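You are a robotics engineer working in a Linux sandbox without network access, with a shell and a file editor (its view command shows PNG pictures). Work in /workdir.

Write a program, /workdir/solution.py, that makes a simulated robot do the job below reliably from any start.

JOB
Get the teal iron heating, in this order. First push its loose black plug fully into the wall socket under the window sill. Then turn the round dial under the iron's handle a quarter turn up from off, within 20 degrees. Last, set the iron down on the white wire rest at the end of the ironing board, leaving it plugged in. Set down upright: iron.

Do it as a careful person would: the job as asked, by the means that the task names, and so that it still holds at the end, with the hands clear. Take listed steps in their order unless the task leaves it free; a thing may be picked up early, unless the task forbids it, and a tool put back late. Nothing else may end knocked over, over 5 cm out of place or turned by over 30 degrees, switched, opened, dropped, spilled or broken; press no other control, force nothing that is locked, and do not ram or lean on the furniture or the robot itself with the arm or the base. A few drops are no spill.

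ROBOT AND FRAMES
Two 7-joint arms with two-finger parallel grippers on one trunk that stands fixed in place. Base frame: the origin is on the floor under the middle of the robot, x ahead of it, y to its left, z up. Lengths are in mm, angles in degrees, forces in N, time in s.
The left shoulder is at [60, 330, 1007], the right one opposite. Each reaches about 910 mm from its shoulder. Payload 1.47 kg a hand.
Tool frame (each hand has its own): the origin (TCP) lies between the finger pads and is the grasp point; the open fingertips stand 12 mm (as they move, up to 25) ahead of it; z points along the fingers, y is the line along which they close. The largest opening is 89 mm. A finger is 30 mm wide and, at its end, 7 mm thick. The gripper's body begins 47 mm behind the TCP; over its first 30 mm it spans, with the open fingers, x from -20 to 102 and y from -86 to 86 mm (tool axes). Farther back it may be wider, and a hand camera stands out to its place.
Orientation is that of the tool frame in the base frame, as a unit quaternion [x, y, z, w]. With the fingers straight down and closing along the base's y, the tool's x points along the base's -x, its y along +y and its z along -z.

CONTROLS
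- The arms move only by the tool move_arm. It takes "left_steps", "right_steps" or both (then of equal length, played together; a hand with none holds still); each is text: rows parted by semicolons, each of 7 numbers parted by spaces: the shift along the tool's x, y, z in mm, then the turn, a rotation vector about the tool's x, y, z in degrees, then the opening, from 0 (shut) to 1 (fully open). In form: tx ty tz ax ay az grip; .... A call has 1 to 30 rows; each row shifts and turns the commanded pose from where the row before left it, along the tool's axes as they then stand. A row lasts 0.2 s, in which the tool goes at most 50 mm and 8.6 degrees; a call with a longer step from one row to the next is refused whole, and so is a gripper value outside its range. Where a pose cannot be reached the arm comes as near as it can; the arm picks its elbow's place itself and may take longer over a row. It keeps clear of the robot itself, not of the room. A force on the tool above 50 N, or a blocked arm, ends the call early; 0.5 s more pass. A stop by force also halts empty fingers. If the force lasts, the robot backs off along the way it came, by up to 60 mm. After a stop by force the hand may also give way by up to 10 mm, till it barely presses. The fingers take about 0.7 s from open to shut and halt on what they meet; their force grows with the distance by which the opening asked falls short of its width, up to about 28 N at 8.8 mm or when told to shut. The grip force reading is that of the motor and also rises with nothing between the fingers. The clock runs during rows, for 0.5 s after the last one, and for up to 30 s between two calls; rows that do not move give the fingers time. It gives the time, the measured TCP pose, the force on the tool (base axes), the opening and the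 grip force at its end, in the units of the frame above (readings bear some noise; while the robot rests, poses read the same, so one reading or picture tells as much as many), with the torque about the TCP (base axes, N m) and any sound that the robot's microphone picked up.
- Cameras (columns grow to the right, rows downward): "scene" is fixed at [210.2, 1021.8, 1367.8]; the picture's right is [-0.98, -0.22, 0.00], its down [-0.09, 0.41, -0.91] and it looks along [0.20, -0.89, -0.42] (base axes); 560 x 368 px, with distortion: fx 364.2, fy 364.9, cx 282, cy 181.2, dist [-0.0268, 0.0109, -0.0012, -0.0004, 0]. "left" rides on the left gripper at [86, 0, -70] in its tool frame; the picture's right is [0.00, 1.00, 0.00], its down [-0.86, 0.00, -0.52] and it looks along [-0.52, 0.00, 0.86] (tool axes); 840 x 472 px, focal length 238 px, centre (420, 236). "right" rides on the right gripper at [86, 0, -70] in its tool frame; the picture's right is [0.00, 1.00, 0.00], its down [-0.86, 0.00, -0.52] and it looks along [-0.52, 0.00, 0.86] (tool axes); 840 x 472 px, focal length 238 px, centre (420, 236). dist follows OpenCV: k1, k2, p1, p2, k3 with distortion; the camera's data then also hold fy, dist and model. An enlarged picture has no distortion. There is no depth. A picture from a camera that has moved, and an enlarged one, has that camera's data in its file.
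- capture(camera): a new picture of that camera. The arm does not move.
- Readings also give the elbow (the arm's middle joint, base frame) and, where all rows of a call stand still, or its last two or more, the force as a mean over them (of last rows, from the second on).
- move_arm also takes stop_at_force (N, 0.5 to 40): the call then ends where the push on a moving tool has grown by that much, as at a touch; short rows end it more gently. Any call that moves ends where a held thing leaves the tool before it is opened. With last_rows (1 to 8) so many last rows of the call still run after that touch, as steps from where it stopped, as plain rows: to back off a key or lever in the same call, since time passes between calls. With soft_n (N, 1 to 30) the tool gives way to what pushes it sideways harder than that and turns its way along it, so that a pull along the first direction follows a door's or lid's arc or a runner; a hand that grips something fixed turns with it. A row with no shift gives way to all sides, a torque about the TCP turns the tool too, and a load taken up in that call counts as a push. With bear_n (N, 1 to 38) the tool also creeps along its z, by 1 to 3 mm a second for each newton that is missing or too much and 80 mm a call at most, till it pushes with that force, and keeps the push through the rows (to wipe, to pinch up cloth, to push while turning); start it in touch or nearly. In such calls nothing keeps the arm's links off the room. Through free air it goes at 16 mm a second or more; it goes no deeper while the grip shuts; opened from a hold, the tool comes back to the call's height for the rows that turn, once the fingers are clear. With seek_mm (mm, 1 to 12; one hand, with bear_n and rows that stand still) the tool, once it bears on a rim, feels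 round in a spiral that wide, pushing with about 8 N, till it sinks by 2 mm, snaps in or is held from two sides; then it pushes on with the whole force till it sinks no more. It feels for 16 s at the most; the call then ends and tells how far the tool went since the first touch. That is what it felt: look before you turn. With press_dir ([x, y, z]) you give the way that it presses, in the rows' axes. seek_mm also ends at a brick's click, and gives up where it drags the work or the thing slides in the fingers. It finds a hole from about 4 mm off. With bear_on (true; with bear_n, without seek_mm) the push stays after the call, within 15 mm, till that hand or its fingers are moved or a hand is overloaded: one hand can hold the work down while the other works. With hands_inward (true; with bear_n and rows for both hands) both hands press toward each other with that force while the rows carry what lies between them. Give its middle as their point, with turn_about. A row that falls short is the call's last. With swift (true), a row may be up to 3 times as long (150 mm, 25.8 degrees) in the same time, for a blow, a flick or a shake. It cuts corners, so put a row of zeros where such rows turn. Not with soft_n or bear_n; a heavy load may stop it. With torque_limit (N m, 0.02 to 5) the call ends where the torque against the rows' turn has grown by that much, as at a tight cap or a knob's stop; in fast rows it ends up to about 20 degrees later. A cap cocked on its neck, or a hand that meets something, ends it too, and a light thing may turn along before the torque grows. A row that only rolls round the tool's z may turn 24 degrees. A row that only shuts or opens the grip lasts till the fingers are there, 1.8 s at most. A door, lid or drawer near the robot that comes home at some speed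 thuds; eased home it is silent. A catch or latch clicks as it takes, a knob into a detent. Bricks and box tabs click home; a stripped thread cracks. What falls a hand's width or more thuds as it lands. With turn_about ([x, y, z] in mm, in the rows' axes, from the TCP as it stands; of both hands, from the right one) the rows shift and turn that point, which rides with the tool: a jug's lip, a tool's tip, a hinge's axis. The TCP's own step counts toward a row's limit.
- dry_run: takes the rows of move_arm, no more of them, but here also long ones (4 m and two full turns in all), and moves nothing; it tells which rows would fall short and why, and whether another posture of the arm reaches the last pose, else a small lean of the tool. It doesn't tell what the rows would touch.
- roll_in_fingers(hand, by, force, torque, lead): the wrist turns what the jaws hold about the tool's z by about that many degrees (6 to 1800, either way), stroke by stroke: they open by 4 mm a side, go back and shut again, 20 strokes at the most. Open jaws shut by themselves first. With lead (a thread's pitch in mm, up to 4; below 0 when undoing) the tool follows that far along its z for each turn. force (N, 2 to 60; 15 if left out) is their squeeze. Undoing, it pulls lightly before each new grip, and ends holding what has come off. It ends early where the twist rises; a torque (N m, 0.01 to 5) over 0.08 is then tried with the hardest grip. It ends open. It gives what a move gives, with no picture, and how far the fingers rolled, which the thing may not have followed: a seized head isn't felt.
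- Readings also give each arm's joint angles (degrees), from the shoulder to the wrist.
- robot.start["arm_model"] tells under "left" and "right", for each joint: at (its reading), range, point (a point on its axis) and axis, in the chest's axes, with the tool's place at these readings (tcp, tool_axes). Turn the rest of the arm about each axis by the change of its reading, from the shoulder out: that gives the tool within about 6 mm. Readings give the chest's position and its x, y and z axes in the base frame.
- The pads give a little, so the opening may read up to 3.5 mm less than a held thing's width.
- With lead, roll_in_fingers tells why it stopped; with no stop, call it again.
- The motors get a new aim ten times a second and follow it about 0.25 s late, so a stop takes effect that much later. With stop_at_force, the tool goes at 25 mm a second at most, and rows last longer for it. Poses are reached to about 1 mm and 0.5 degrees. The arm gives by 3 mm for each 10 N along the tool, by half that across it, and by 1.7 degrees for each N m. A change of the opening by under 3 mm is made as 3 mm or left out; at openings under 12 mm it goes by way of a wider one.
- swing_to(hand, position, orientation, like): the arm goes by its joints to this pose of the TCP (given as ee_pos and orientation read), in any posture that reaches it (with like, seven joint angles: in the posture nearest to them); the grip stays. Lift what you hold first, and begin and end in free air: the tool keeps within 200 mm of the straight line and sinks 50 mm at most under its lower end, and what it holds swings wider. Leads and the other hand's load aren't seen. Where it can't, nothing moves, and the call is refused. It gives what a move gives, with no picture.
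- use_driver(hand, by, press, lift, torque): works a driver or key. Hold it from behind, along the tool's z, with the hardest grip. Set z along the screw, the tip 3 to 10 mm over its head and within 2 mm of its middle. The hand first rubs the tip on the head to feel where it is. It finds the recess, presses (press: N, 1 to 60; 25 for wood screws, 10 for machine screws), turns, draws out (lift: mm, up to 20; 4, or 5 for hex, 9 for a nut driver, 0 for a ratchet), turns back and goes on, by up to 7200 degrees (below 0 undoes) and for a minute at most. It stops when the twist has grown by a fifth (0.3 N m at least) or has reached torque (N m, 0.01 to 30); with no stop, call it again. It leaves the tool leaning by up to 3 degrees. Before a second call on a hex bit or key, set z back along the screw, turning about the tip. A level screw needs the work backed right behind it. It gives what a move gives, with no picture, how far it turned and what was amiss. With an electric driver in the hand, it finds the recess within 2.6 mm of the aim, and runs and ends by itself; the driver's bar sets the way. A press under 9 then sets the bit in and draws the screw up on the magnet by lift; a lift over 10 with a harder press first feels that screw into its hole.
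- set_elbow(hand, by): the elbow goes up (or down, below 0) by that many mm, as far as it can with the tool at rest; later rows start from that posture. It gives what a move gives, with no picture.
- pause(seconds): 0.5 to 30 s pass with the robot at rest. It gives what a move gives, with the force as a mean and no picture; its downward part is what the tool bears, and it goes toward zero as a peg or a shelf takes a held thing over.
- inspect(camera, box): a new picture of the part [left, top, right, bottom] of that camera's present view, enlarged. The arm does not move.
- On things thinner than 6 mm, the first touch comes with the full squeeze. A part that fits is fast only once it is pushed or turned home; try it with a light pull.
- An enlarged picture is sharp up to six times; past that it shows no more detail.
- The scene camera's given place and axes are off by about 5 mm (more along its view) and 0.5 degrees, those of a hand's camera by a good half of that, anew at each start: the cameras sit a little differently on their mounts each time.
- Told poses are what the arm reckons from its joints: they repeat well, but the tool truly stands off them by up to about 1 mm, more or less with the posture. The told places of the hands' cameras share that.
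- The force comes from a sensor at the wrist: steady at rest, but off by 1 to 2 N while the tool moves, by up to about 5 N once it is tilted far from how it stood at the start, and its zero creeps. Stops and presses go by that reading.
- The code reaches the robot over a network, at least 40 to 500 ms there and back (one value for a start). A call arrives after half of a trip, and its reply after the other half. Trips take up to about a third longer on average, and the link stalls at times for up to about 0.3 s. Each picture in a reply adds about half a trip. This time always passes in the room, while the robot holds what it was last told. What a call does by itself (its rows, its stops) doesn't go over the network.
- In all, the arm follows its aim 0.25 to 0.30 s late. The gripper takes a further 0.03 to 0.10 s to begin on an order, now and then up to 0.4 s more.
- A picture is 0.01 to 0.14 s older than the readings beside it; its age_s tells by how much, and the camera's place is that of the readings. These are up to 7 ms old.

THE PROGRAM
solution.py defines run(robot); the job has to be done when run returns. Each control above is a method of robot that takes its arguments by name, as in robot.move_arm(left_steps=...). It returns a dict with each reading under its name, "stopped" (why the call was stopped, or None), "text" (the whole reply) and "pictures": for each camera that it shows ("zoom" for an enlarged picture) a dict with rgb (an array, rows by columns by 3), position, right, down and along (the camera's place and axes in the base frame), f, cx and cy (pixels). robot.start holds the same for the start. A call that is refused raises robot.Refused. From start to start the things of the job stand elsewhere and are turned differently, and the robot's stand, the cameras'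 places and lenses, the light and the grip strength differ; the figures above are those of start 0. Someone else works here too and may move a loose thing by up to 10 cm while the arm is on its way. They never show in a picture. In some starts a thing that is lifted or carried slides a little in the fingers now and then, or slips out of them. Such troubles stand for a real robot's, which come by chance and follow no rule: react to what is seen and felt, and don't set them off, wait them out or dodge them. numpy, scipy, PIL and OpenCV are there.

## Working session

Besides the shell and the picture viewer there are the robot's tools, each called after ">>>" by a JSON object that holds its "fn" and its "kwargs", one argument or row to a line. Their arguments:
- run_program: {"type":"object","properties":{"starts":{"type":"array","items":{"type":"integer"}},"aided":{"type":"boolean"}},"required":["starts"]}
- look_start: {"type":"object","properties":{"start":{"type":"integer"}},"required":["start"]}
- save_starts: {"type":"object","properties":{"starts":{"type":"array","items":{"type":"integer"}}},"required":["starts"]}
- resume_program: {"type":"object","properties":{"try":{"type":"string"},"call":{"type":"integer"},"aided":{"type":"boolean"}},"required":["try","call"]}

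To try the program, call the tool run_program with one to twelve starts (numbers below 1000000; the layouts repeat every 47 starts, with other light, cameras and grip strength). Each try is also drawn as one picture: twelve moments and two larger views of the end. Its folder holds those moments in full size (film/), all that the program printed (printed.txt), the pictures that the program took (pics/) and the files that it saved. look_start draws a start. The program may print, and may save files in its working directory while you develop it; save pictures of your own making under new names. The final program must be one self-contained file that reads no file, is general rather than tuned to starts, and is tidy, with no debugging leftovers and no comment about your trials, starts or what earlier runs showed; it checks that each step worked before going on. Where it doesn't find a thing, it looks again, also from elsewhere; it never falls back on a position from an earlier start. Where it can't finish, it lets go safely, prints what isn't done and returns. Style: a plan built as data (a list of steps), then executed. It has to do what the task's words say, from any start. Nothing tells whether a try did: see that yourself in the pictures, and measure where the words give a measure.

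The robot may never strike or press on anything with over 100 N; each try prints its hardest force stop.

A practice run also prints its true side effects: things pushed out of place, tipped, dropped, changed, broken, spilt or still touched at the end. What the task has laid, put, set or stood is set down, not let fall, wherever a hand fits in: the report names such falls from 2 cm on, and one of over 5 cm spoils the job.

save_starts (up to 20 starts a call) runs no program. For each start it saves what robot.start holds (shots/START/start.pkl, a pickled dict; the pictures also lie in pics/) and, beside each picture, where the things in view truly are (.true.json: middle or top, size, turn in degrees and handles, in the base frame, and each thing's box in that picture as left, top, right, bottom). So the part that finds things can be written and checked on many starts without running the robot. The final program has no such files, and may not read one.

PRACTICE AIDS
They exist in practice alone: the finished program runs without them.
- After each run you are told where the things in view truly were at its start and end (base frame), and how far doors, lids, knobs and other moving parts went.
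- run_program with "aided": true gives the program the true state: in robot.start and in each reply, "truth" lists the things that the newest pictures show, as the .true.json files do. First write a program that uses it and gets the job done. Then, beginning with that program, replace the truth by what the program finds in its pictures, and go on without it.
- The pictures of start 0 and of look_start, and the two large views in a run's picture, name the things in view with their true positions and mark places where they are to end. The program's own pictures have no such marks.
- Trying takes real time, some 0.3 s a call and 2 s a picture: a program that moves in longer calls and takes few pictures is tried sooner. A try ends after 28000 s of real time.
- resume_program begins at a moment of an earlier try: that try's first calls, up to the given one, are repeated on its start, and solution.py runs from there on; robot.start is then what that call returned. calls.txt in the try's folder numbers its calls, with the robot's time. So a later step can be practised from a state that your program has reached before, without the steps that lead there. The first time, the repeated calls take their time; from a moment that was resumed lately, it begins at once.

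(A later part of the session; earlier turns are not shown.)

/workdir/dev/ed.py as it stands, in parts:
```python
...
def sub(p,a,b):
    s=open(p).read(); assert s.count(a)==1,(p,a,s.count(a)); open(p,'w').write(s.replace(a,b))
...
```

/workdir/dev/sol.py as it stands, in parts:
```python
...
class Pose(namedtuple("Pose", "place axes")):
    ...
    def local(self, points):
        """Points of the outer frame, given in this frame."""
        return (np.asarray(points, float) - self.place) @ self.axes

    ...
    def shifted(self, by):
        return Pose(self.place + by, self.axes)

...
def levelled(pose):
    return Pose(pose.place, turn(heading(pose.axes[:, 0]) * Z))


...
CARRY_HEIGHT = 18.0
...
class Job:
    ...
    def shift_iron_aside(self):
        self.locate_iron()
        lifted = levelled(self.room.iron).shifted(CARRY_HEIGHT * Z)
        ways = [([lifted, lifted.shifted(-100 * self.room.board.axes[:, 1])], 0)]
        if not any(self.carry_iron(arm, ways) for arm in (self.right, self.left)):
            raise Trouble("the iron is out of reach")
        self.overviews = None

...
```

View /workdir/runs/055_start167/film.png

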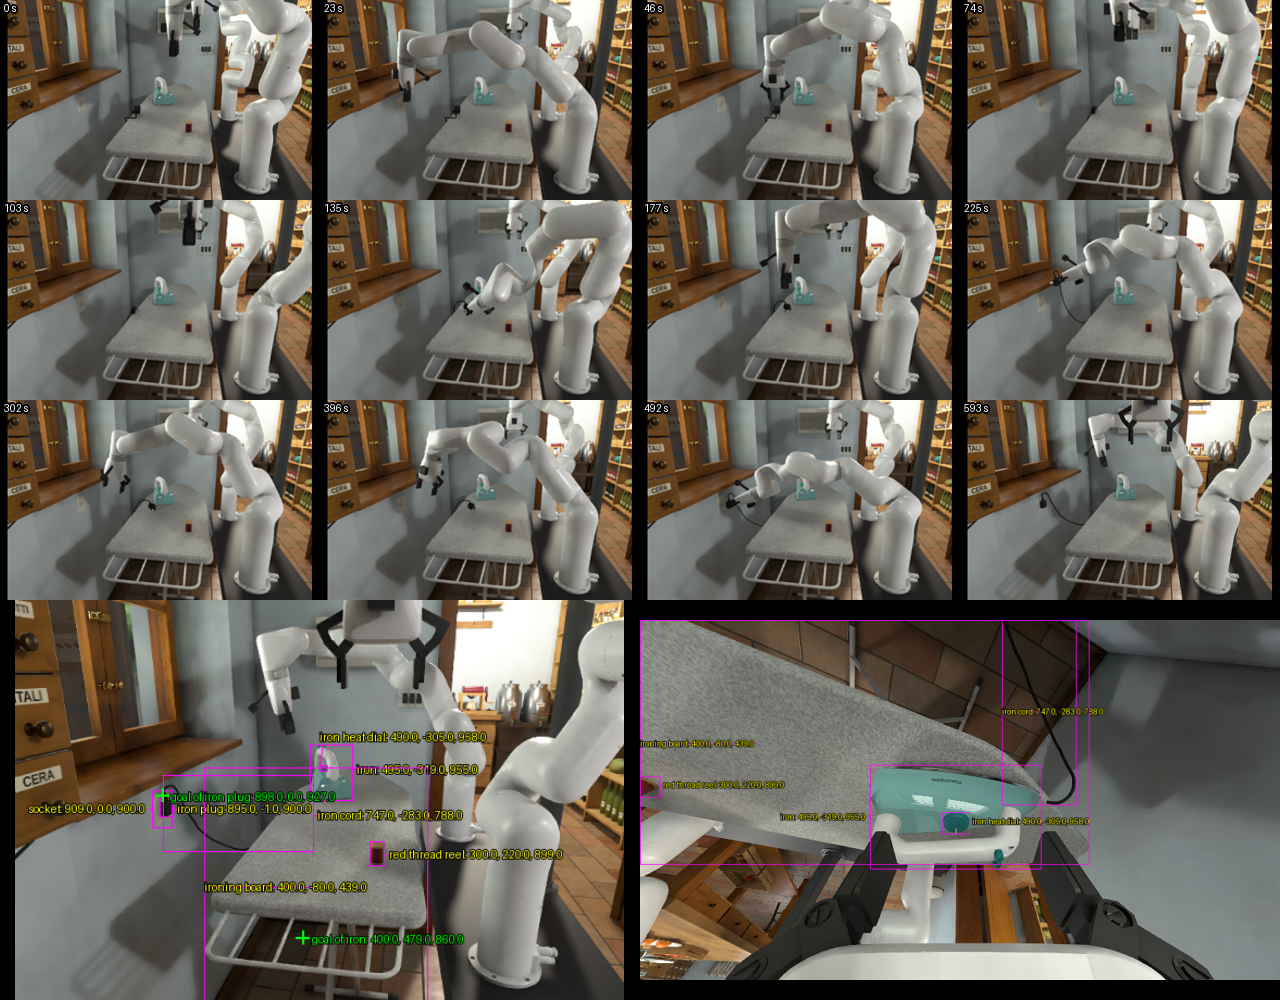

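```bash
cd /workdir; cat dev/src/40_find.py
```

```text
# ---------------------------------------------------------------- finding the things

def mirrored(points):
    return np.vstack([points, np.array(points) * [1, -1, 1]])


def largest_patch(mask):
    """The area and centre of a mask's largest patch, with gaps as wide as the iron's handle bridged."""
    bridge = max(int(0.6 * np.sqrt(np.count_nonzero(mask))), 9) | 1
    bridged = cv2.dilate(mask.astype(np.uint8), np.ones((bridge, bridge)))
    count, labels, stats, centres = cv2.connectedComponentsWithStats(bridged)
    if count < 2:
        return 0, None
    best = 1 + stats[1:, cv2.CC_STAT_AREA].argmax()
    return stats[best, cv2.CC_STAT_AREA], centres[best]


def hue(view, first, second):
    """How much stronger one colour channel is than another, against the picture's usual cast."""
    ratio = np.log((view.smooth[..., first] + 8) / (view.smooth[..., second] + 8))
    return ratio - np.median(ratio[view.grey > np.percentile(view.grey, 60)])


# The iron's frame: origin under its middle, x from the nose to the heel, z up.
DIAL = np.array([15.0, 0, 74])
DIAL_RADIUS, DIAL_HEIGHT, HANDLE_RADIUS = 20.8, 10.3, 15.0
HANDLE = np.array([[-68.5, 0, 69], [-58, 0, 109], [-42, 0, 123], [79.5, 0, 132], [114.5, 0, 115], [122, 0, 76]])
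BUTTONS = grid([-44, -40, -36], [-8.6, 8.6], [140.5])
SOLE = mirrored([[-131, 1, 1], [-110, 14, 1], [-70, 28, 1], [-20, 42, 1], [40, 50, 1], [100, 54, 1], [140, 55, 1]])
IRON_BACK = mirrored([[-119, 2, 48], [-60, 12.5, 70], [15, 22, 74], [137, 40, 70]])
IRON_PARTS = [Part(np.vstack([SOLE, SOLE + 23 * Z, IRON_BACK]), 1, spacing=6),
              Part(DIAL + np.vstack([circle(DIAL_RADIUS - 2, z) for z in (1.6, 6.2)]), 2, layer=1),
              *(Part(HANDLE[k:k + 2], radius, spacing=5, layer=2) for k, radius in enumerate((18, 18, 15.2, 16, 16)))]
trace_iron = tracer(IRON_PARTS)


def teal(view):
    green = hue(view, 1, 0)
    return (green > 0.22) & (hue(view, 1, 2) > -0.35 * green) & (view.open > 0)


def find_iron(views, level=None):
    """The pose of the iron, more or less on its sole, or None. One view will do where it stands flat at `level`."""
    masks = [teal(view) for view in views]
    patches = [(view, largest_patch(mask)) for view, mask in zip(views, masks)]
    patches = [(view, centre) for view, (area, centre) in patches if area > 800]
    if len(patches) < (2 if level is None else 1):
        return None
    if level is None:
        middle = meeting_point([v.eye for v, _ in patches], [v.rays(c) for v, c in patches])[0] - 35 * Z
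    else:
        middle = np.mean([v.on_plane(c, (level + 35) * Z) for v, c in patches], 0) - 35 * Z

    def overlap(pose):
        """How well the body covers the teal pixels, and the handle leaves them free."""
        total = 0
        for view, mask in zip(views, masks):
            drawn = np.zeros(mask.shape, np.uint8)
            cv2.fillConvexPoly(drawn, cv2.convexHull(view.project(pose.of(IRON_PARTS[0].corners)).astype(np.int32)), 1)
            width = int(2 * HANDLE_RADIUS * view.pixels_per_mm(pose.of(HANDLE[2])))
            cv2.polylines(drawn, [view.project(pose.of(HANDLE)).astype(np.int32)], False, 0, int(np.clip(width, 1, 200)))
            drawn = (drawn > 0) & (view.open > 0)
            total += np.count_nonzero(drawn & mask) / max(np.count_nonzero(drawn | mask), 1)
        return total / len(views)

    def merit(fit):
        return overlap(fit.pose) + fit.marks.mean()

    guesses = [Pose(middle, turn(yaw * Z)) @ Pose(-30 * X, np.eye(3)) for yaw in range(0, 360, 12)]
    nudges = [Pose(way * X, np.eye(3)) for way in (-12, 12)] + [Pose(way * Y, np.eye(3)) for way in (-6, 6)]
    nudges += [Pose(0 * X, turn(way * Z)) for way in (-4, 4)]
    nudges += [Pose(way * Z, np.eye(3)) for way in (-8, 8) if level is None]
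    fits, reaches = [], (10, 7, 5, 3, 2.5, 2)
    for guess in sorted(guesses, key=overlap)[-4:]:
        for _ in range(12):
            better = max([guess] + [guess @ nudge for nudge in nudges], key=overlap)
            if better is guess:
                break
            guess = better
        fits.append(fit_outline(views, trace_iron, guess, reaches, (20, 20, 1 if level else 20, 0.01, 0.01, 20), play=0.5))
    best = max(fits, key=merit)
    if level is None:
        starts = [best.pose.turned(turn(roll * best.pose.axes[:, 0]), best.pose.of(70 * Z)) for roll in (0, -12, 12)]
        leaning = max((fit_outline(views, trace_iron, start, reaches, (20, 20, 20, 8, 8, 20), play=0.5) for start in starts),
                      key=merit)
        if tilt_of(leaning.pose) > 4 and merit(leaning) > merit(best) + 0.03:
            best = leaning
    return best.pose if overlap(best.pose) > 0.5 and best.marks.mean() > 0.25 else None


def fit_iron_from_above(view, expected):
    """The iron's pose from just over its handle, or None if its outline and its teal buttons are not as expected."""
    fit = fit_outline([view], trace_iron, expected, (5, 3, 2, 1.5), (1, 4, 0.5, 0.01, 0.01, 2))
    buttons = view.sample(teal(view).astype(np.float32), fit.pose.of(BUTTONS)).mean()
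    return fit.pose if fit.marks.mean() > 0.2 and buttons > 0.4 and max(fit.pose.gap(expected)) < 6 else None


def iron_distance(iron, points):
    points = iron.local(points)
    boxes = ((-133, 16, 52), (-110, 32, 70), (-60, 57, 70), (-88, 20, 152))   # front, half width and height
    return np.min([box_distance(points, [front, -half, 0], [142, half, top]) for front, half, top in boxes], 0)


def dial_angle(views, iron):
    """How far the dial's white pointer stands clockwise from off, which is towards the nose; or None."""
    angles = np.arange(0, 360, 2)
    ways = circle(1, count=len(angles)) * [-1, 1, 1]
    spokes = DIAL + DIAL_HEIGHT * Z + np.arange(9, 18)[:, None, None] * ways
    lines = spokes + np.array([-1, 0, 1])[:, None, None, None] * Z
    found = []
    for view in views:
        white = np.log(view.smooth[..., 0] + 25)
        middle, left, right = (view.sample(white, iron.of(lines + aside * np.cross(Z, ways))) for aside in (0, -3, 3))
        marks = np.sort(middle - np.maximum(left, right), 1)[:, :6].mean(1) * [[0.9], [1], [0.9]]
        hidden = ~view.shows(iron.of(spokes))
        for part in IRON_PARTS[2:]:
            hidden |= part.covers(iron.local(view.eye), spokes.reshape(-1, 3)).reshape(hidden.shape)
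        marks = np.where(hidden.mean(0) > 0.3, 0, marks.max(0))
        found.append((marks.max(), angles[marks.argmax()]))
    mark, best = max(found)
    near = [best + wrap(angle - best) for other, angle in found if other > mark / 2 and abs(wrap(angle - best)) < 20]
    return wrap(np.mean(near) - 135) + 135 if mark > 0.15 else None


# The board's frame: origin in the middle of its top, x towards the wall, y towards the rest.
BOARD_HALF_WIDTH, BOARD_END = 190.0, 496.0
BOARD_RIM = np.array([[s * x, y, 0.0] for s in (-1, 1) for x, y in (
    (12, -612), (40, -596), (155, -328), (174, -272), (180, -225), (180, 462), (173, 479), (156, 486))])
BOARD_PART = Part(np.vstack([BOARD_RIM - 10 * Z, BOARD_RIM - 22 * Z]), 10, spacing=12, layer=1)
REST = np.array([0.0, 564, -19])
REST_PARTS = [Part([[-115, 619, -23.5], [115, 619, -23.5]], 4.5, -1, 6),
              *(Part([[x, 500, -22], [x, 612, -22]], 3, -1, 6) for x in (-100, -33.3, 33.3, 100))]


def find_board(views, iron):
    """The pose of the board that the iron stands on, or None."""
    level = iron.place[2]
    offsets = grid(np.arange(-170, 171, 5), np.arange(-400, 561, 5), [0])
    rim, outward = BOARD_PART.outline(5000 * Z)
    guesses = []
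    for yaw in (-8, -4, 0, 4, 8):
        axes, evidence = turn(yaw * Z), 0
        places = (iron.place + offsets)[:, None] + (rim[::5] @ axes.T) * [1, 1, 0] - 5 * Z
        for view in views:
            inner, outer = (view.sample(view.smooth, places + side * outward[::5] @ axes.T) + 30 for side in (-8, 8))
            evidence = evidence + (np.minimum(norm(np.log(inner / outer)), 0.4) * view.shows(places)).sum(1)
        guesses.append(Pose(np.r_[iron.place[:2] + offsets[evidence.argmax(), :2], level], axes))
    fits = [fit_outline(views, tracer([BOARD_PART]), guess, (20, 14, 10, 6, 4, 3), (30, 30, 3, 0.01, 0.01, 10))
            for guess in guesses]
    best = max(fits, key=lambda fit: fit.marks.sum())
    return best.pose if best.marks.mean() > 0.3 else None


def fit_rest(views, board):
    """The board's pose as the wires of its rest show it, or None."""
    fit = fit_outline(views, tracer([BOARD_PART] + REST_PARTS), board, (8, 5, 3, 2, 2), (6, 6, 2, 0.01, 0.01, 0.3))
    wires = fit.marks[fit.parts > 0]
    return fit.pose if len(wires) > 40 and wires.mean() > 0.3 else None


def board_margin(points):
    """How far points of the board's frame lie inside its rim, seen from above."""
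    start, _, normal = BOARD_PART.sides(1e6 * Z)
    return BOARD_PART.radius - (points[..., :2] @ normal[:, :2].T - (start * normal)[:, :2].sum(1)).max(-1)


def board_spots(board, height, inset, step):
    spots = grid(np.arange(-220, 221, step), np.arange(-640, 521, step), [height])
    return board.of(spots[board_margin(spots) > inset])


def find_reel(views, board):
    """The foot of the warm-coloured thread reel on the board, or None."""
    spots = board_spots(board, 25, 20, 4)
    marks = np.array([np.where(view.shows(spots), view.sample(cv2.blur(hue(view, 0, 2), (9, 9)), spots), np.nan)
                      for view in views])
    warmth = np.nan_to_num(np.fmin.reduce(marks))
    if warmth.max() < 0.3:
        return None
    near = (warmth > 0.7 * warmth.max()) & (norm(spots - spots[warmth.argmax()]) < 30)
    return spots[near].mean(0) - 25 * Z


# The plug's frame: origin in the middle of its body, x along the row of pins, the cord
# leaving along -y and the pins along -z.
PLUG_HALF, PLUG_ROUNDING = np.array([17.6, 19.65, 11.5]), 5.1
PLUG_WIDTH, PLUG_LENGTH, PLUG_FRONT, PIN_LENGTH, PIN_SPACING = 36.0, 40.0, 12.0, 19.0, 19.0
PLUG_PARTS = [Part(grid([-1, 1], [-1, 1], [-1, 1]) * (PLUG_HALF - PLUG_ROUNDING), PLUG_ROUNDING, 1, 2.5),
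              Part(np.vstack([circle(4.6, y, 12)[:, [0, 2, 1]] + 2 * Z for y in (-20, -33.3)]), 0.7, 1),
              *(Part([[x, 0, -PLUG_FRONT], [x, 0, 2.2 - PLUG_FRONT - PIN_LENGTH]], 2.2)
                for x in (-PIN_SPACING / 2, PIN_SPACING / 2))]
trace_plug, trace_plug_body = tracer(PLUG_PARTS), tracer(PLUG_PARTS[:1])
trace_plug_closely = tracer([Part(part.corners, part.radius, 0, part.spacing / 2.5) for part in PLUG_PARTS])


def dark_lumps(views, spots):
    """For each spot: how much it looks like a dark thing of the plug's size."""
    marks = []
    for view in views:
        shade = np.log(view.smooth.mean(2) + 20)
        across = axes_along(spots.mean(0) - view.eye, np.array([0.8, 0.6, 0])).T
        inner = view.sample(shade, spots[:, None] + np.vstack([circle(13, count=10), circle(6, count=5)]) @ across)
        outer = view.sample(shade, spots[:, None] + circle(35, count=16) @ across)
        darker = np.sort(outer)[:, 1:11] - np.sort(inner)[:, 5:14].mean(1, keepdims=True)
        marks.append(np.where(view.shows(spots), (np.clip(darker, -0.2, 0.3) + 0.15 * darker).mean(1), np.nan))
    return np.nan_to_num(np.fmax(marks, 0).sum(0) / np.maximum(np.isfinite(marks).sum(0), 1.5))


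def plug_places(views, board, others):
    """Places on the board where the plug may lie, the likeliest first."""
    spots = board_spots(board, 25, -8, 4)
    spots = spots[(others(spots) > 12) & (board.local(spots)[:, 1] < BOARD_END - 25)]
    marks, places = dark_lumps(views, spots), []
    while marks.max() > 0.08 and len(places) < 3:
        places.append(spots[marks.argmax()])
        marks[norm(spots - places[-1]) < 50] = 0
    return places


def plug_bottom(pose, parts=PLUG_PARTS):
    return min(pose.of(part.corners)[:, 2].min() - part.radius for part in parts)


def plug_guesses(views, middle):
    """Poses of the plug's body, within 12 mm of `middle`, whose outlines suit the views best."""
    turns = Rotation.random(1500, random_state=1).as_matrix()
    sides = turns.transpose(0, 2, 1)
    half, shifts = PLUG_HALF - PLUG_ROUNDING, grid(*[np.arange(-10, 11, 2.5)] * 3)
    shifts = shifts[norm(shifts) < 12]
    evidence = np.zeros((len(turns), len(shifts)), np.float32)
    for view in views:
        across = axes_along(middle - view.eye, np.array([0.8, 0.6, 0]))
        flat = middle + grid(np.arange(-48, 48), np.arange(-48, 48), [0]).reshape(96, 96, 3) @ across.T
        blurred = cv2.GaussianBlur(view.rgb, (0, 0), 0.5 * view.pixels_per_mm(middle))
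        shade = np.log(view.sample(blurred, flat).mean(2) + 25)
        slope = np.stack([ndimage.gaussian_filter(shade, 1.3, order) for order in ((1, 0), (0, 1))], -1)
        size = norm(slope)[..., None]
        slope *= (view.shows(flat)[..., None] / (size + 0.05)).astype(np.float32)
        ways = circle(1, count=32)[:, :2]
        facing = np.clip(slope @ ways.T, 0, None) ** 2
        normals = unit(np.cross(sides, across[:, 2]))
        centres = np.einsum("nab,b,nbi->nai", np.sign(np.round(normals @ turns, 6)), half, sides) + PLUG_ROUNDING * normals
        length = half * norm(np.cross(sides, across[:, 2])) + 2
        moved = np.round(shifts @ across[:, :2]).astype(int) @ [96 * 32, 32]
        for side, share in itertools.product((-1, 1), (-0.8, 0, 0.8)):
            pixel = np.round((side * centres + share * half[:, None] * sides) @ across[:, :2]).astype(int) + 48
            index = pixel @ [96 * 32, 32] + (side * normals @ across[:, :2] @ ways.T).argmax(-1)
            evidence += np.einsum("na,nas->ns", length / length.sum(1, keepdims=True),
                                  facing.ravel()[index[..., None] + moved])
    guesses = []
    for k in np.argsort(-evidence.max(1))[:150]:
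        if all(abs(np.diag(turns[k].T @ other.axes)).min() < 0.95 for other in guesses):
            guesses.append(Pose(middle + shifts[evidence[k].argmax()], turns[k]))
    return guesses[:10]


def plug_merit(views, fit, level):
    """How well the boot and pins of a fit suit the pictures of a plug that lies at `level`."""
    pins = fit.pose.of(grid([-PIN_SPACING / 2, PIN_SPACING / 2], [0], np.arange(-28, -14, 2)))
    boot = fit.pose.of(grid([-3, 0, 3], [-24, -28, -32], [2]))
    boot_shows = boot[:, 2].mean() > level
    merit = 0.012 * boot_shows * (fit.marks[fit.parts == 1] - 0.35).sum() / len(views)
    merit += 0.008 * (fit.marks[fit.parts > 1] - 0.25).sum() / len(views)
    for view in views:
        shade = np.log(view.smooth.mean(2) + 20)
        body = np.median(view.sample(shade, fit.pose.of(grid([-10, 0, 10], [-12, 0, 12], [-5, 5]))))
        merit -= 0.3 * boot_shows * np.clip(view.sample(shade, boot) - body - 0.4, 0, 0.6).mean() / len(views)
        if fit.pose.local(view.eye)[2] < -PLUG_FRONT:
            merit += 0.1 * (np.clip(view.sample(shade, pins) - body, 0, 0.6).mean() - 0.3) / len(views)
    afloat = max(plug_bottom(fit.pose) - level, level - plug_bottom(fit.pose, PLUG_PARTS[:1] + PLUG_PARTS[2:]))
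    return merit - 0.02 * np.clip(afloat - 2.5, 0, 8)


def fit_plug(views, near, level):
    """The pose of the plug that lies about `near`, and the merit of that pose."""
    spots = near + grid(*[np.arange(-24, 25, 3)] * 3)
    marks = dark_lumps(views, spots)
    middle, bodies, distinct = spots[marks >= marks.max() - 0.02].mean(0), [], []
    for _ in range(2):
        bodies += [fit_outline(views, trace_plug_body, guess, (5, 4, 3, 2, 1.5, 1.2), play=0.5)
                   for guess in plug_guesses(views, middle)]
        bodies.sort(key=lambda fit: -fit.marks.mean())
        middle = bodies[0].pose.place
    for fit in bodies:
        if all(abs(np.diag(fit.pose.axes.T @ other.pose.axes)).min() < 0.99 for other in distinct):
            distinct.append(fit)
    fits = [(body, fit_outline(views, trace_plug, body.pose @ Pose(0 * X, turn(flip)), (1.5, 1.2), play=0.5))
            for body in distinct[:3] for flip in (0 * X, 180 * X, 180 * Y, 180 * Z)]
    merits = [body.marks.mean() + plug_merit(views, fit, level) for body, fit in fits]
    return fits[np.argmax(merits)][1].pose, max(merits)


def fit_held_plug(view, expected, play=0.0):
    """The pose of the plug between the fingers, where it may have slid or swung from `expected`; or None.

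    The fingers leave it `play` to either side.
    """
    def fit_from(start, x, y, z, pitch, slide=5.0):
        guess = start @ Pose(np.array([x, y, z], float), turn(pitch * X))
        spread = (0.7 + play, slide, slide, 1.6 * slide, 0.7 + play, 0.7 + 2 * play)
        return fit_outline([view], trace_plug_closely, guess, (3, 2, 1.2, 0.8, 0.6), spread, faint=0.06)

    def merit(fit):
        distance, angle = fit.pose.gap(expected)
        return (fit.marks - 0.4).sum() - min(3 * distance + 0.3 * angle, 10)

    fits = [fit_from(expected, 0, 0, 0, 0, slide) for slide in (0.7, 5)]
    if fits[1].marks.mean() < 0.75 or max(fits[1].pose.gap(expected)) > 3:
        guesses = grid([0], np.arange(-15, 16, 7.5), [-7, 0, 7], [-25, 0, 25])
        if play:
            guesses = np.vstack([guesses, grid([-play, play], [-10, 0, 10], [0], [-25, 0, 25])])
        fits += [fit_from(expected, *guess) for guess in guesses]
        nudges = np.vstack([np.diag([play, 6, 4, 8]), [0, 0, 0, 20]])
        for _ in range(3):
            start = max(fits, key=merit).pose
            fits += [fit_from(start, *nudge, 4) for nudge in (*nudges, *-nudges)]
    best = max(fits, key=merit)
    return best.pose if best.marks.mean() > (0.55 if play else 0.42) else None


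def thin_dark_lines(view, near):
    """Where the picture shows something as thin and dark as the cord would be at `near`."""
    size = int(14 * view.pixels_per_mm(near)) | 1
    depth = cv2.morphologyEx(np.log(view.smooth.mean(2) + 20), cv2.MORPH_BLACKHAT, np.ones((size, size)))
    return (depth > 0.3).astype(np.float32)


def cord_by_plug(views, plug):
    """Points in the air round the plug at which all views that see them show the cord."""
    spots = plug.place + grid(*[np.arange(-70, 71, 2.5)] * 2, np.arange(-15, 46, 2.5))
    spots = spots[box_distance(plug.local(spots), -PLUG_HALF, PLUG_HALF) > 3]
    witnesses, dark = 0, True
    for view in views:
        sees = view.shows(spots) & ~PLUG_PARTS[0].covers(plug.local(view.eye), plug.local(spots))
        witnesses, dark = witnesses + sees, dark & (~sees | (view.sample(thin_dark_lines(view, plug.place), spots) > 0.5))
    return spots[dark & (witnesses >= 2)]


def doubles_back(cord, plug):
    """Whether the cord turns round at the boot and runs on, without a gap, past the plug's free end."""
    return np.histogram(plug.local(cord)[:, 1], np.arange(0, 46, 9))[0].min() > 2


def cord_behind_reel(views, board, reel):
    """Where the cord passes between the reel and the rest, or None if it does not."""
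    foot = board.local(reel)
    ys = np.arange(foot[1] + 14, BOARD_END - 15)
    spots = board.of(grid(foot[0] + np.arange(-20, 21, 5), ys, [4]).reshape(9, -1, 3))
    for view in views:
        dark = view.sample(thin_dark_lines(view, reel), spots) * view.shows(spots) > 0.5
        if dark.any(1).all():
            return spots[dark].mean(0)
    return None


# The socket's frame: origin on its face between the holes, y up and z out of the wall.
HOLES = np.array([[-PIN_SPACING / 2, 0, 0], [PIN_SPACING / 2, 0, 0]])
SOCKET_PARTS = [Part(circle(25.3, count=48), 0.1, 1, 4), Part(circle(24.2, count=48), 0.1, -1, 4),
                *(Part(hole + circle(2.9), 0.1, 1, 1) for hole in HOLES)]
trace_socket = tracer(SOCKET_PARTS, solid=False)
SEATED = Pose(PLUG_FRONT * Z, np.eye(3))


def socket_places(views, board):
    """Poses on a wall behind the board at which the views show two holes in a plate, the likeliest first."""
    axes, first = axes_along(-board.axes[:, 0], -board.axes[:, 1]), views[0]
    specks = cv2.morphologyEx(np.log(first.smooth.mean(2) + 20), cv2.MORPH_BLACKHAT, np.ones((7, 7))) * first.open
    peaks = np.argwhere((specks == ndimage.maximum_filter(specks, 5)) & (specks > 0.1))
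    pixels = peaks[np.argsort(-specks[tuple(peaks.T)])[:400], ::-1]
    places = np.vstack([first.on_plane(pixels, board.of(depth * X), axes[:, 2]) for depth in range(220, 900, 3)])
    places = places[first.pose.local(places)[:, 2] > 0] - axes @ HOLES[0]
    face = np.vstack([circle(18, count=10), circle(33, count=12), [0 * X]])
    marks = np.full(len(places), np.inf)
    for view in views:
        shade = np.log(view.smooth.mean(2) + 20)
        holes, around = (view.sample(shade, places[:, None] + points @ axes.T) for points in (HOLES, face))
        marks = np.minimum(marks, (around.min(1) - holes.max(1) - around.std(1)) * view.shows(places))
    found = []
    while len(places) and marks.max() > 0.04 and len(found) < 3:
        found.append(Pose(places[marks.argmax()], axes))
        marks[norm(places - found[-1].place) < 60] = 0
    return found


def fit_socket(views, guess, spread):
    """The socket's pose, within about `spread` of `guess`, or None."""
    reaches = [reach for reach in (8, 5, 3) if reach <= 2 * spread] + [2, 1.2, 0.8]
    fit = fit_outline(views, trace_socket, guess, reaches, (spread, spread, spread, 0.01, 0.3, 0.01), play=0.4, faint=0.07)
    return fit.pose if fit.marks.mean() > 0.3 else None


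def socket_is_taken(views, socket):
    """Whether something dark covers the middle of the socket."""
    def shade(points):
        return np.median([view.sample(view.grey, socket.of(points)) for view in views])
    return shade(circle(5, PLUG_FRONT)) < 0.55 * shade(circle(36))


def hide_plug(view, plug):
    view.hide(plug.of(grid([-1, 1], [-1, 1], [-1, 1]) * (PLUG_HALF + 2)))
    view.hide(plug.of(grid([-13, 13], [-3, 3], [-PLUG_FRONT, -PLUG_FRONT - PIN_LENGTH - 1])))


def plug_gap(views, socket):
    """The socket's pose and how far the plug in it stands out from its face, or None."""
    fits = [fit_outline(views, trace_plug_body, socket @ SEATED.ahead(gap), (3, 2, 1.5, 1.2), (3, 3, 3, 2, 2, 2), play=0.4)
            for gap in (0, 5, 10, 15)]
    plug = max(fits, key=lambda fit: fit.marks.mean())
    for view in views:
        view.hide(plug.pose.of(grid([-1, 1], [-1, 1], [-1, 1]) * (PLUG_HALF + 2)))
    socket = fit_socket(views, socket, 3)
    if socket is None or plug.marks.mean() < 0.35:
        return None
    return socket, socket.local(plug.pose.place)[2] - PLUG_FRONT
```

```bash
cd /workdir; python3 - <<'E'
import sys; sys.path.insert(0,'dev')
from ed import *
sub(J,'''        lifted = levelled(self.room.iron).shifted(CARRY_HEIGHT * Z)
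        ways = [([lifted, lifted.shifted(-100 * self.room.board.axes[:, 1])], 0)]
''','''        board, lifted = self.room.board, levelled(self.room.iron).shifted(CARRY_HEIGHT * Z)
        ways = [([lifted, lifted.shifted(board.axes @ [-0.3 * board.local(lifted.place)[0], -100, 0])], 0)]
''')
E
dev/build.sh -; awk 'length>120{print FILENAME": "FNR": "length}' dev/src/*.py; cat dev/src/10_geom.py dev/src/20_view.py dev/src/30_gripper.py; python3 -m pyflakes dev/sol.py 2>&1 | head
```

```text
dev/src/40_find.py: 61: 121
dev/src/40_find.py: 80: 123
dev/src/40_find.py: 84: 125
dev/src/40_find.py: 242: 123
dev/src/40_find.py: 335: 122
dev/src/40_find.py: 388: 123
dev/src/40_find.py: 406: 123
dev/src/50_arm.py: 152: 127
dev/src/70_job.py: 26: 124
dev/src/70_job.py: 479: 121
dev/src/70_job.py: 567: 123
dev/src/70_job.py: 690: 122
"""Plug the iron in, turn its dial a quarter turn and set it on the wire rest.

Lengths are in mm and angles in degrees, unless a name says otherwise. A pose is a
Pose(place, axes) in the base frame; the columns of `axes` are its x, y and z.
"""
import itertools
from collections import namedtuple
from contextlib import suppress

import cv2
import numpy as np
from scipy import ndimage
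from scipy.spatial.transform import Rotation

X, Y, Z = np.eye(3)


class Trouble(Exception):
    """A step did not work."""


class Unseen(Trouble):
    """A thing was not found in the pictures."""


# ---------------------------------------------------------------- geometry

class Pose(namedtuple("Pose", "place axes")):
    def __matmul__(self, other):
        return Pose(self.of(other.place), self.axes @ other.axes)

    def of(self, points):
        """Points of this frame, given in the outer frame."""
        return np.asarray(points, float) @ self.axes.T + self.place

    def local(self, points):
        """Points of the outer frame, given in this frame."""
        return (np.asarray(points, float) - self.place) @ self.axes

    def inverse(self):
        return Pose(-self.place @ self.axes, self.axes.T)

    def shifted(self, by):
        return Pose(self.place + by, self.axes)

    def ahead(self, by):
        return self.shifted(by * self.axes[:, 2])

    def turned(self, rotation, about):
        return Pose(about + rotation @ (self.place - about), rotation @ self.axes)

    def gap(self, other):
        """Distance and angle to another pose."""
        return norm(other.place - self.place), norm(turn_vector(self.axes.T @ other.axes))


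def norm(v):
    return np.linalg.norm(v, axis=-1)


def unit(v):
    v = np.asarray(v, float)
    return v / np.maximum(norm(v), 1e-12)[..., None]


def turn(vector):
    return cv2.Rodrigues(np.radians(np.array(vector, float)))[0]


def turn_vector(rotation):
    return Rotation.from_matrix(rotation).as_rotvec(degrees=True)


def axes_along(z, x_near):
    z = unit(z)
    x = unit(x_near - np.dot(x_near, z) * z)
    return np.column_stack([x, np.cross(z, x), z])


def facing_down(camera_heading):
    return axes_along(-Z, turn(camera_heading * Z) @ X)


def heading(v):
    return np.degrees(np.arctan2(v[1], v[0]))


def tilt_of(pose):
    return np.degrees(np.arccos(np.clip(pose.axes[2, 2], -1, 1)))


def levelled(pose):
    return Pose(pose.place, turn(heading(pose.axes[:, 0]) * Z))


def wrap(angle):
    return (angle + 180) % 360 - 180


def box_distance(points, low, high):
    outside = np.maximum(np.subtract(low, points), np.subtract(points, high))
    return norm(np.maximum(outside, 0)) + np.minimum(outside.max(-1), 0)


def grid(*ranges):
    return np.array(list(itertools.product(*ranges)), float)


def circle(radius, z=0.0, count=24):
    a = np.arange(count) * 2 * np.pi / count
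    return np.column_stack([radius * np.cos(a), radius * np.sin(a), np.full(count, float(z))])


# ---------------------------------------------------------------- pictures

class View:
    """A picture with the pose of its camera (x right, y down, z ahead)."""

    def __init__(self, picture, correction=None):
        self.rgb = np.asarray(picture["rgb"], np.float32)
        axes = np.column_stack([picture[k] for k in ("right", "down", "along")])
        self.pose = Pose(np.array(picture["position"], float), Rotation.from_matrix(axes).as_matrix())
        if correction is not None:
            self.pose = self.pose @ correction
        self.f = picture["f"]
        self.centre = np.array([picture["cx"], picture["cy"]]) - 0.5
        self.grey = self.rgb.mean(axis=2)
        self.smooth = cv2.GaussianBlur(self.rgb, (0, 0), 0.9)
        self.open = np.pad(np.ones(np.array(self.grey.shape) - 6, np.float32), 3)

    @property
    def eye(self):
        return self.pose.place

    def project(self, points):
        q = self.pose.local(points)
        return q[..., :2] / np.maximum(q[..., 2:], 1e-3) * self.f + self.centre

    def rays(self, pixels):
        q = (np.asarray(pixels, float) - self.centre) / self.f
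        return unit(np.concatenate([q, np.ones_like(q[..., :1])], -1) @ self.pose.axes.T)

    def on_plane(self, pixels, point, normal=Z):
        d = self.rays(pixels)
        return self.eye + d * ((point - self.eye) @ normal / (d @ normal))[..., None]

    def shows(self, points):
        """Whether the points lie within the picture, and not behind the camera's own hand."""
        return self.sample(self.open, points) > 0.99

    def hide(self, corners):
        """Mark what lies behind a convex thing as hidden."""
        hull = cv2.convexHull(np.clip(self.project(corners), -1e4, 1e4).round().astype(np.int32))
        cv2.fillConvexPoly(self.open, hull, 0.0)

    def sample(self, image, points):
        """Values of `image`, which is laid out as this picture, where the points show."""
        uv = np.clip(self.project(points), -1e4, 1e4)
        count = uv.size // 2
        padded = np.resize(uv.reshape(-1, 2).astype(np.float32), (count // 1024 + 1, 1024, 2))
        values = cv2.remap(image, padded, None, cv2.INTER_LINEAR, borderMode=cv2.BORDER_REPLICATE)
        return values.reshape(-1, *image.shape[2:])[:count].reshape(uv.shape[:-1] + image.shape[2:])

    def pixels_per_mm(self, point):
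        return self.f / self.pose.local(point)[2]


def meeting_point(eyes, directions):
    """The point nearest to all rays, and its largest distance from them."""
    across = np.eye(3) - np.einsum("ni,nj->nij", directions, directions)
    point = np.linalg.solve(across.sum(0), np.einsum("nij,nj->i", across, eyes))
    return point, norm(np.einsum("nij,nj->ni", across, point - np.array(eyes))).max()


class Part:
    """A convex piece of a model: all within `radius` of the hull of `corners`.

    `tone` is +1 for a piece darker than what lies behind it, -1 for a lighter one and
    0 where it may be either. Pieces of the same or a higher `layer` hide its outline.
    """

    def __init__(self, corners, radius, tone=0, spacing=2.0, layer=0):
        self.corners = np.asarray(corners, float)
        self.radius, self.tone, self.spacing, self.layer = radius, tone, spacing, layer

    def sides(self, eye):
        """Start, end and outward normal of each straight side of the outline seen from `eye`."""
        d = self.corners - eye
        q = d @ axes_along(d.mean(0), np.array([0.48, 0.6, 0.64]))
        order = cv2.convexHull((1000 * q[:, :2] / q[:, 2:]).astype(np.float32), returnPoints=False)[:, 0]
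        following = np.roll(order, -1)
        return self.corners[order], self.corners[following], unit(np.cross(d[following], d[order]))

    def outline(self, eye):
        """Points and outward normals, evenly spaced along the straight sides and the round corners."""
        start, end, normal = self.sides(eye)
        ray, following = unit(end - eye), np.roll(normal, -1, 0)
        onward = np.cross(normal, ray) * np.sign((np.cross(normal, ray) * (end - start)).sum(1))[:, None]
        straight = norm(np.cross(end - start, ray))
        length = straight + self.radius * np.arccos(np.clip((normal * following).sum(1), -1, 1))
        at = np.arange(self.spacing / 2, length.sum(), self.spacing)
        side = np.minimum(np.searchsorted(np.cumsum(length), at), len(length) - 1)
        at -= (np.cumsum(length) - length)[side]
        share = np.minimum(at / np.maximum(straight[side], 1e-6), 1)[:, None]
        bend = np.maximum(at - straight[side], 0)[:, None] / self.radius
        normals = np.cos(bend) * normal[side] + np.sin(bend) * onward[side]
        return start[side] + share * (end - start)[side] + self.radius * normals, normals

    def covers(self, eye, points, margin=0.7):
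        """Whether the points show within this piece's outline, or within `margin` of it."""
        start, end, normal = self.sides(eye)
        seen, first = unit(points - eye), unit(start - eye)
        side, off = unit(end - eye) - first, seen[:, None] - first
        share = np.clip((off * side).sum(2) / np.maximum((side * side).sum(1), 1e-12), 0, 1)
        distance = norm(off - share[..., None] * side) * norm(start + share[..., None] * (end - start) - eye)
        return ((seen @ normal.T).max(1) < 0) | (distance.min(1) < self.radius + margin)


def tracer(parts, solid=True):
    """A function that gives points, normals, tones and part numbers of a model's outline."""
    def trace(view, pose):
        eye, pieces = pose.local(view.eye), []
        for number, part in enumerate(parts):
            points, normals = part.outline(eye)
            keep = np.ones(len(points), bool)
            for other in parts:
                if solid and other is not part and other.layer >= part.layer:
                    keep &= ~other.covers(eye, points)
            pieces.append((points[keep], normals[keep], np.full(keep.sum(), part.tone), np.full(keep.sum(), number)))
        columns = [np.concatenate(column) for column in zip(*pieces)]
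        keep = view.shows(pose.of(columns[0]))
        return [column[keep] for column in columns]
    return trace


def edge_search(view, points, normals, tones, reach, faint):
    """For each outline point: how far out along its normal an edge lies, and how clear it is (0..1)."""
    pixel = 1 / view.pixels_per_mm(points.mean(0))
    step = max(pixel / 2, reach / 12)
    span = max(2, round(max(1.5 * pixel, 0.35) / step))
    count = int(np.ceil(reach / step))
    offsets = np.arange(-count - span, count + span + 1) * step
    along = 2 * pixel * np.cross(normals, unit(points - view.eye))[:, None]
    places = points[:, None] + offsets[:, None] * normals[:, None]
    profile = view.sample(view.smooth, np.array([places - along, places, places + along])).mean(0) + 30

    def edge_strength(levels):
        rise = levels[:, 2 * span:] - levels[:, :-2 * span]
        light = rise.mean(2)
        tint = norm(rise - light[..., None])
        return np.where(tones[:, None] == 0, abs(light), light * tones[:, None]) + 1.5 * tint

    contrast, slope = edge_strength(np.log(profile)), edge_strength(profile)
    offsets = offsets[span:-span]
    rows = np.arange(len(points))
    best = (contrast * np.exp(-0.7 * (offsets / reach) ** 2)).argmax(1)
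    for _ in range(4):
        centre = np.clip(best, 1, len(offsets) - 2)
        near = slope[rows[:, None], centre[:, None] + [-1, 0, 1]]
        best = centre + near.argmax(1) - 1
    bend = np.minimum(near[:, 0] - 2 * near[:, 1] + near[:, 2], -1e-6)
    shift = offsets[centre] + step * np.clip((near[:, 0] - near[:, 2]) / (2 * bend), -1, 1)
    clear = np.clip(contrast[rows, centre], 0, None) ** 2
    return shift, clear / (clear + faint ** 2)


Fit = namedtuple("Fit", "pose marks parts")


def fit_outline(views, trace, pose, reaches, spread=(20, 20, 20, 30, 30, 30), prior=None, play=0.01, faint=0.13):
    """Move a model until its outline lies on the pictures' edges.

    `trace(view, pose)` gives the outline in the model's frame. `spread` tells how far the
    pose may be off `prior` (three shifts and three turns, in the model's axes), and `play`
    how far each camera may stand off its told place. An edge whose contrast is `faint` counts
    half. The marks tell for each outline point how well it ends on an edge (0..1).
    """
    prior = prior or pose
    stiffness = 1 / np.r_[spread, np.full(3 * len(views), play)] ** 2
    slack = np.zeros((len(views), 3))
    for reach in reaches:
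        found = []
        for k, view in enumerate(views):
            seen = pose.shifted(pose.axes @ slack[k])
            points, normals, tones, parts = trace(view, seen)
            if len(points):
                slopes = np.hstack([normals, np.radians(np.cross(points, normals)),
                                    np.kron(np.eye(len(views))[k], normals)])
                edges = edge_search(view, seen.of(points), normals @ pose.axes.T, tones, reach, faint)
                found.append((slopes, parts, *edges))
        if not found:
            return Fit(pose, np.zeros(1), np.zeros(1))
        slopes, parts, shifts, clear = map(np.concatenate, zip(*found))
        back = pose.inverse() @ prior
        pull = stiffness * np.r_[back.place, turn_vector(back.axes), -slack.ravel()]
        move, scale = np.zeros(len(stiffness)), reach / 3
        for _ in range(4):
            weighted = slopes.T * clear / (1 + ((shifts - slopes @ move) / scale) ** 2) / max(scale, 0.7) ** 2
            move = np.linalg.solve(weighted @ slopes + np.diag(stiffness), weighted @ shifts + pull)
        pose = pose @ Pose(move[:3], turn(move[3:6]))
        slack += move[6:].reshape(-1, 3)
    return Fit(pose, clear * np.exp(-((shifts - slopes @ move) / (reach / 2)) ** 2), parts)


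# ---------------------------------------------------------------- the gripper

FULL_OPENING = 88.9
CAMERA = Pose(np.array([86.0, 0, -70]), axes_along([-0.517, 0, 0.856], Y))


def fingertip(opening):
    """How far the fingertips stand ahead of the TCP."""
    return np.sqrt(55 ** 2 - (opening / 2 - 9) ** 2) - 29.7


def finger_edges(opening):
    """Tracer for the edges of the fingers that the hand's own camera sees against the room."""
    tip, y = fingertip(opening), opening / 2
    lines = np.array([[[-11, y, tip - 1.2], [11, y, tip - 1.2]],
                      [[-15, y, tip - 26], [-15, y, tip - 5]],
                      [[16, y + 6.5, tip - 13], [16, y + 6.5, tip - 4]],
                      [[14.7, y + 2.8, tip - 1.5], [14.7, y + 5.8, tip - 1.5]]])
    outward = np.array([[0, -1, 1], [-1, -1, 0], [1, 1, 0], [1, 0, 1]])
    share = np.linspace(0, 1, 10)[:, None, None]
    points = (lines[:, 0] + share * (lines[:, 1] - lines[:, 0])).reshape(-1, 3)
    points, along, outward = (np.vstack([v, v * [1, -1, 1]]) for v in (
        points, np.tile(lines[:, 1] - lines[:, 0], (10, 1)), np.tile(outward, (10, 1))))

    def trace(view, pose):
        normals = unit(np.cross(along, points - pose.local(view.eye)))
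        normals *= np.sign((normals * outward).sum(1))[:, None]
        return points, normals, np.ones(len(points)), np.zeros(len(points))
    return trace


def camera_correction(view, opening):
    """How the camera truly sits on its hand, judged by where it shows the fingers; and how sure."""
    told = view.pose @ CAMERA.inverse()
    trace = finger_edges(opening)
    fits = [fit_outline([view], trace, told.shifted(told.axes @ nudge), (5, 3, 2, 1.2, 1, 1),
                        (3, 3, 3, 0.3, 0.3, 0.3), told) for nudge in (0 * X, 3 * X, -3 * X, 3 * Y, -3 * Y)]
    best = max(fits, key=lambda fit: fit.marks.mean())
    return CAMERA.inverse() @ best.pose.inverse() @ view.pose, best.marks.mean()


def hand_view(picture, correction, opening):
    """A hand camera's picture, with the camera's true place and the hand itself masked."""
    view = View(picture, correction)
    tool = view.pose @ (CAMERA @ correction).inverse()
    tip, y = fingertip(opening), opening / 2
    for side in (-1, 1):
        view.hide(tool.of(grid([-17, 17], [y - 1, y + 8], [tip - 45, tip + 1]) * [1, side, 1]))
        view.hide(tool.of(grid([-10, 10], [y, y + 13], [tip - 45, tip - 8]) * [1, side, 1]))
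        view.hide(tool.of(np.vstack([grid([-20, 20], [y + 2, y + 38], [tip - 62, tip - 38]),
                                     grid([-20, 20], [10, 65], [-75])]) * [1, side, 1]))
    view.hide(tool.of(grid([-24, 24], [-60, 60], [-90, -46])))
    return view
python3.13: No module named pyflakes
```

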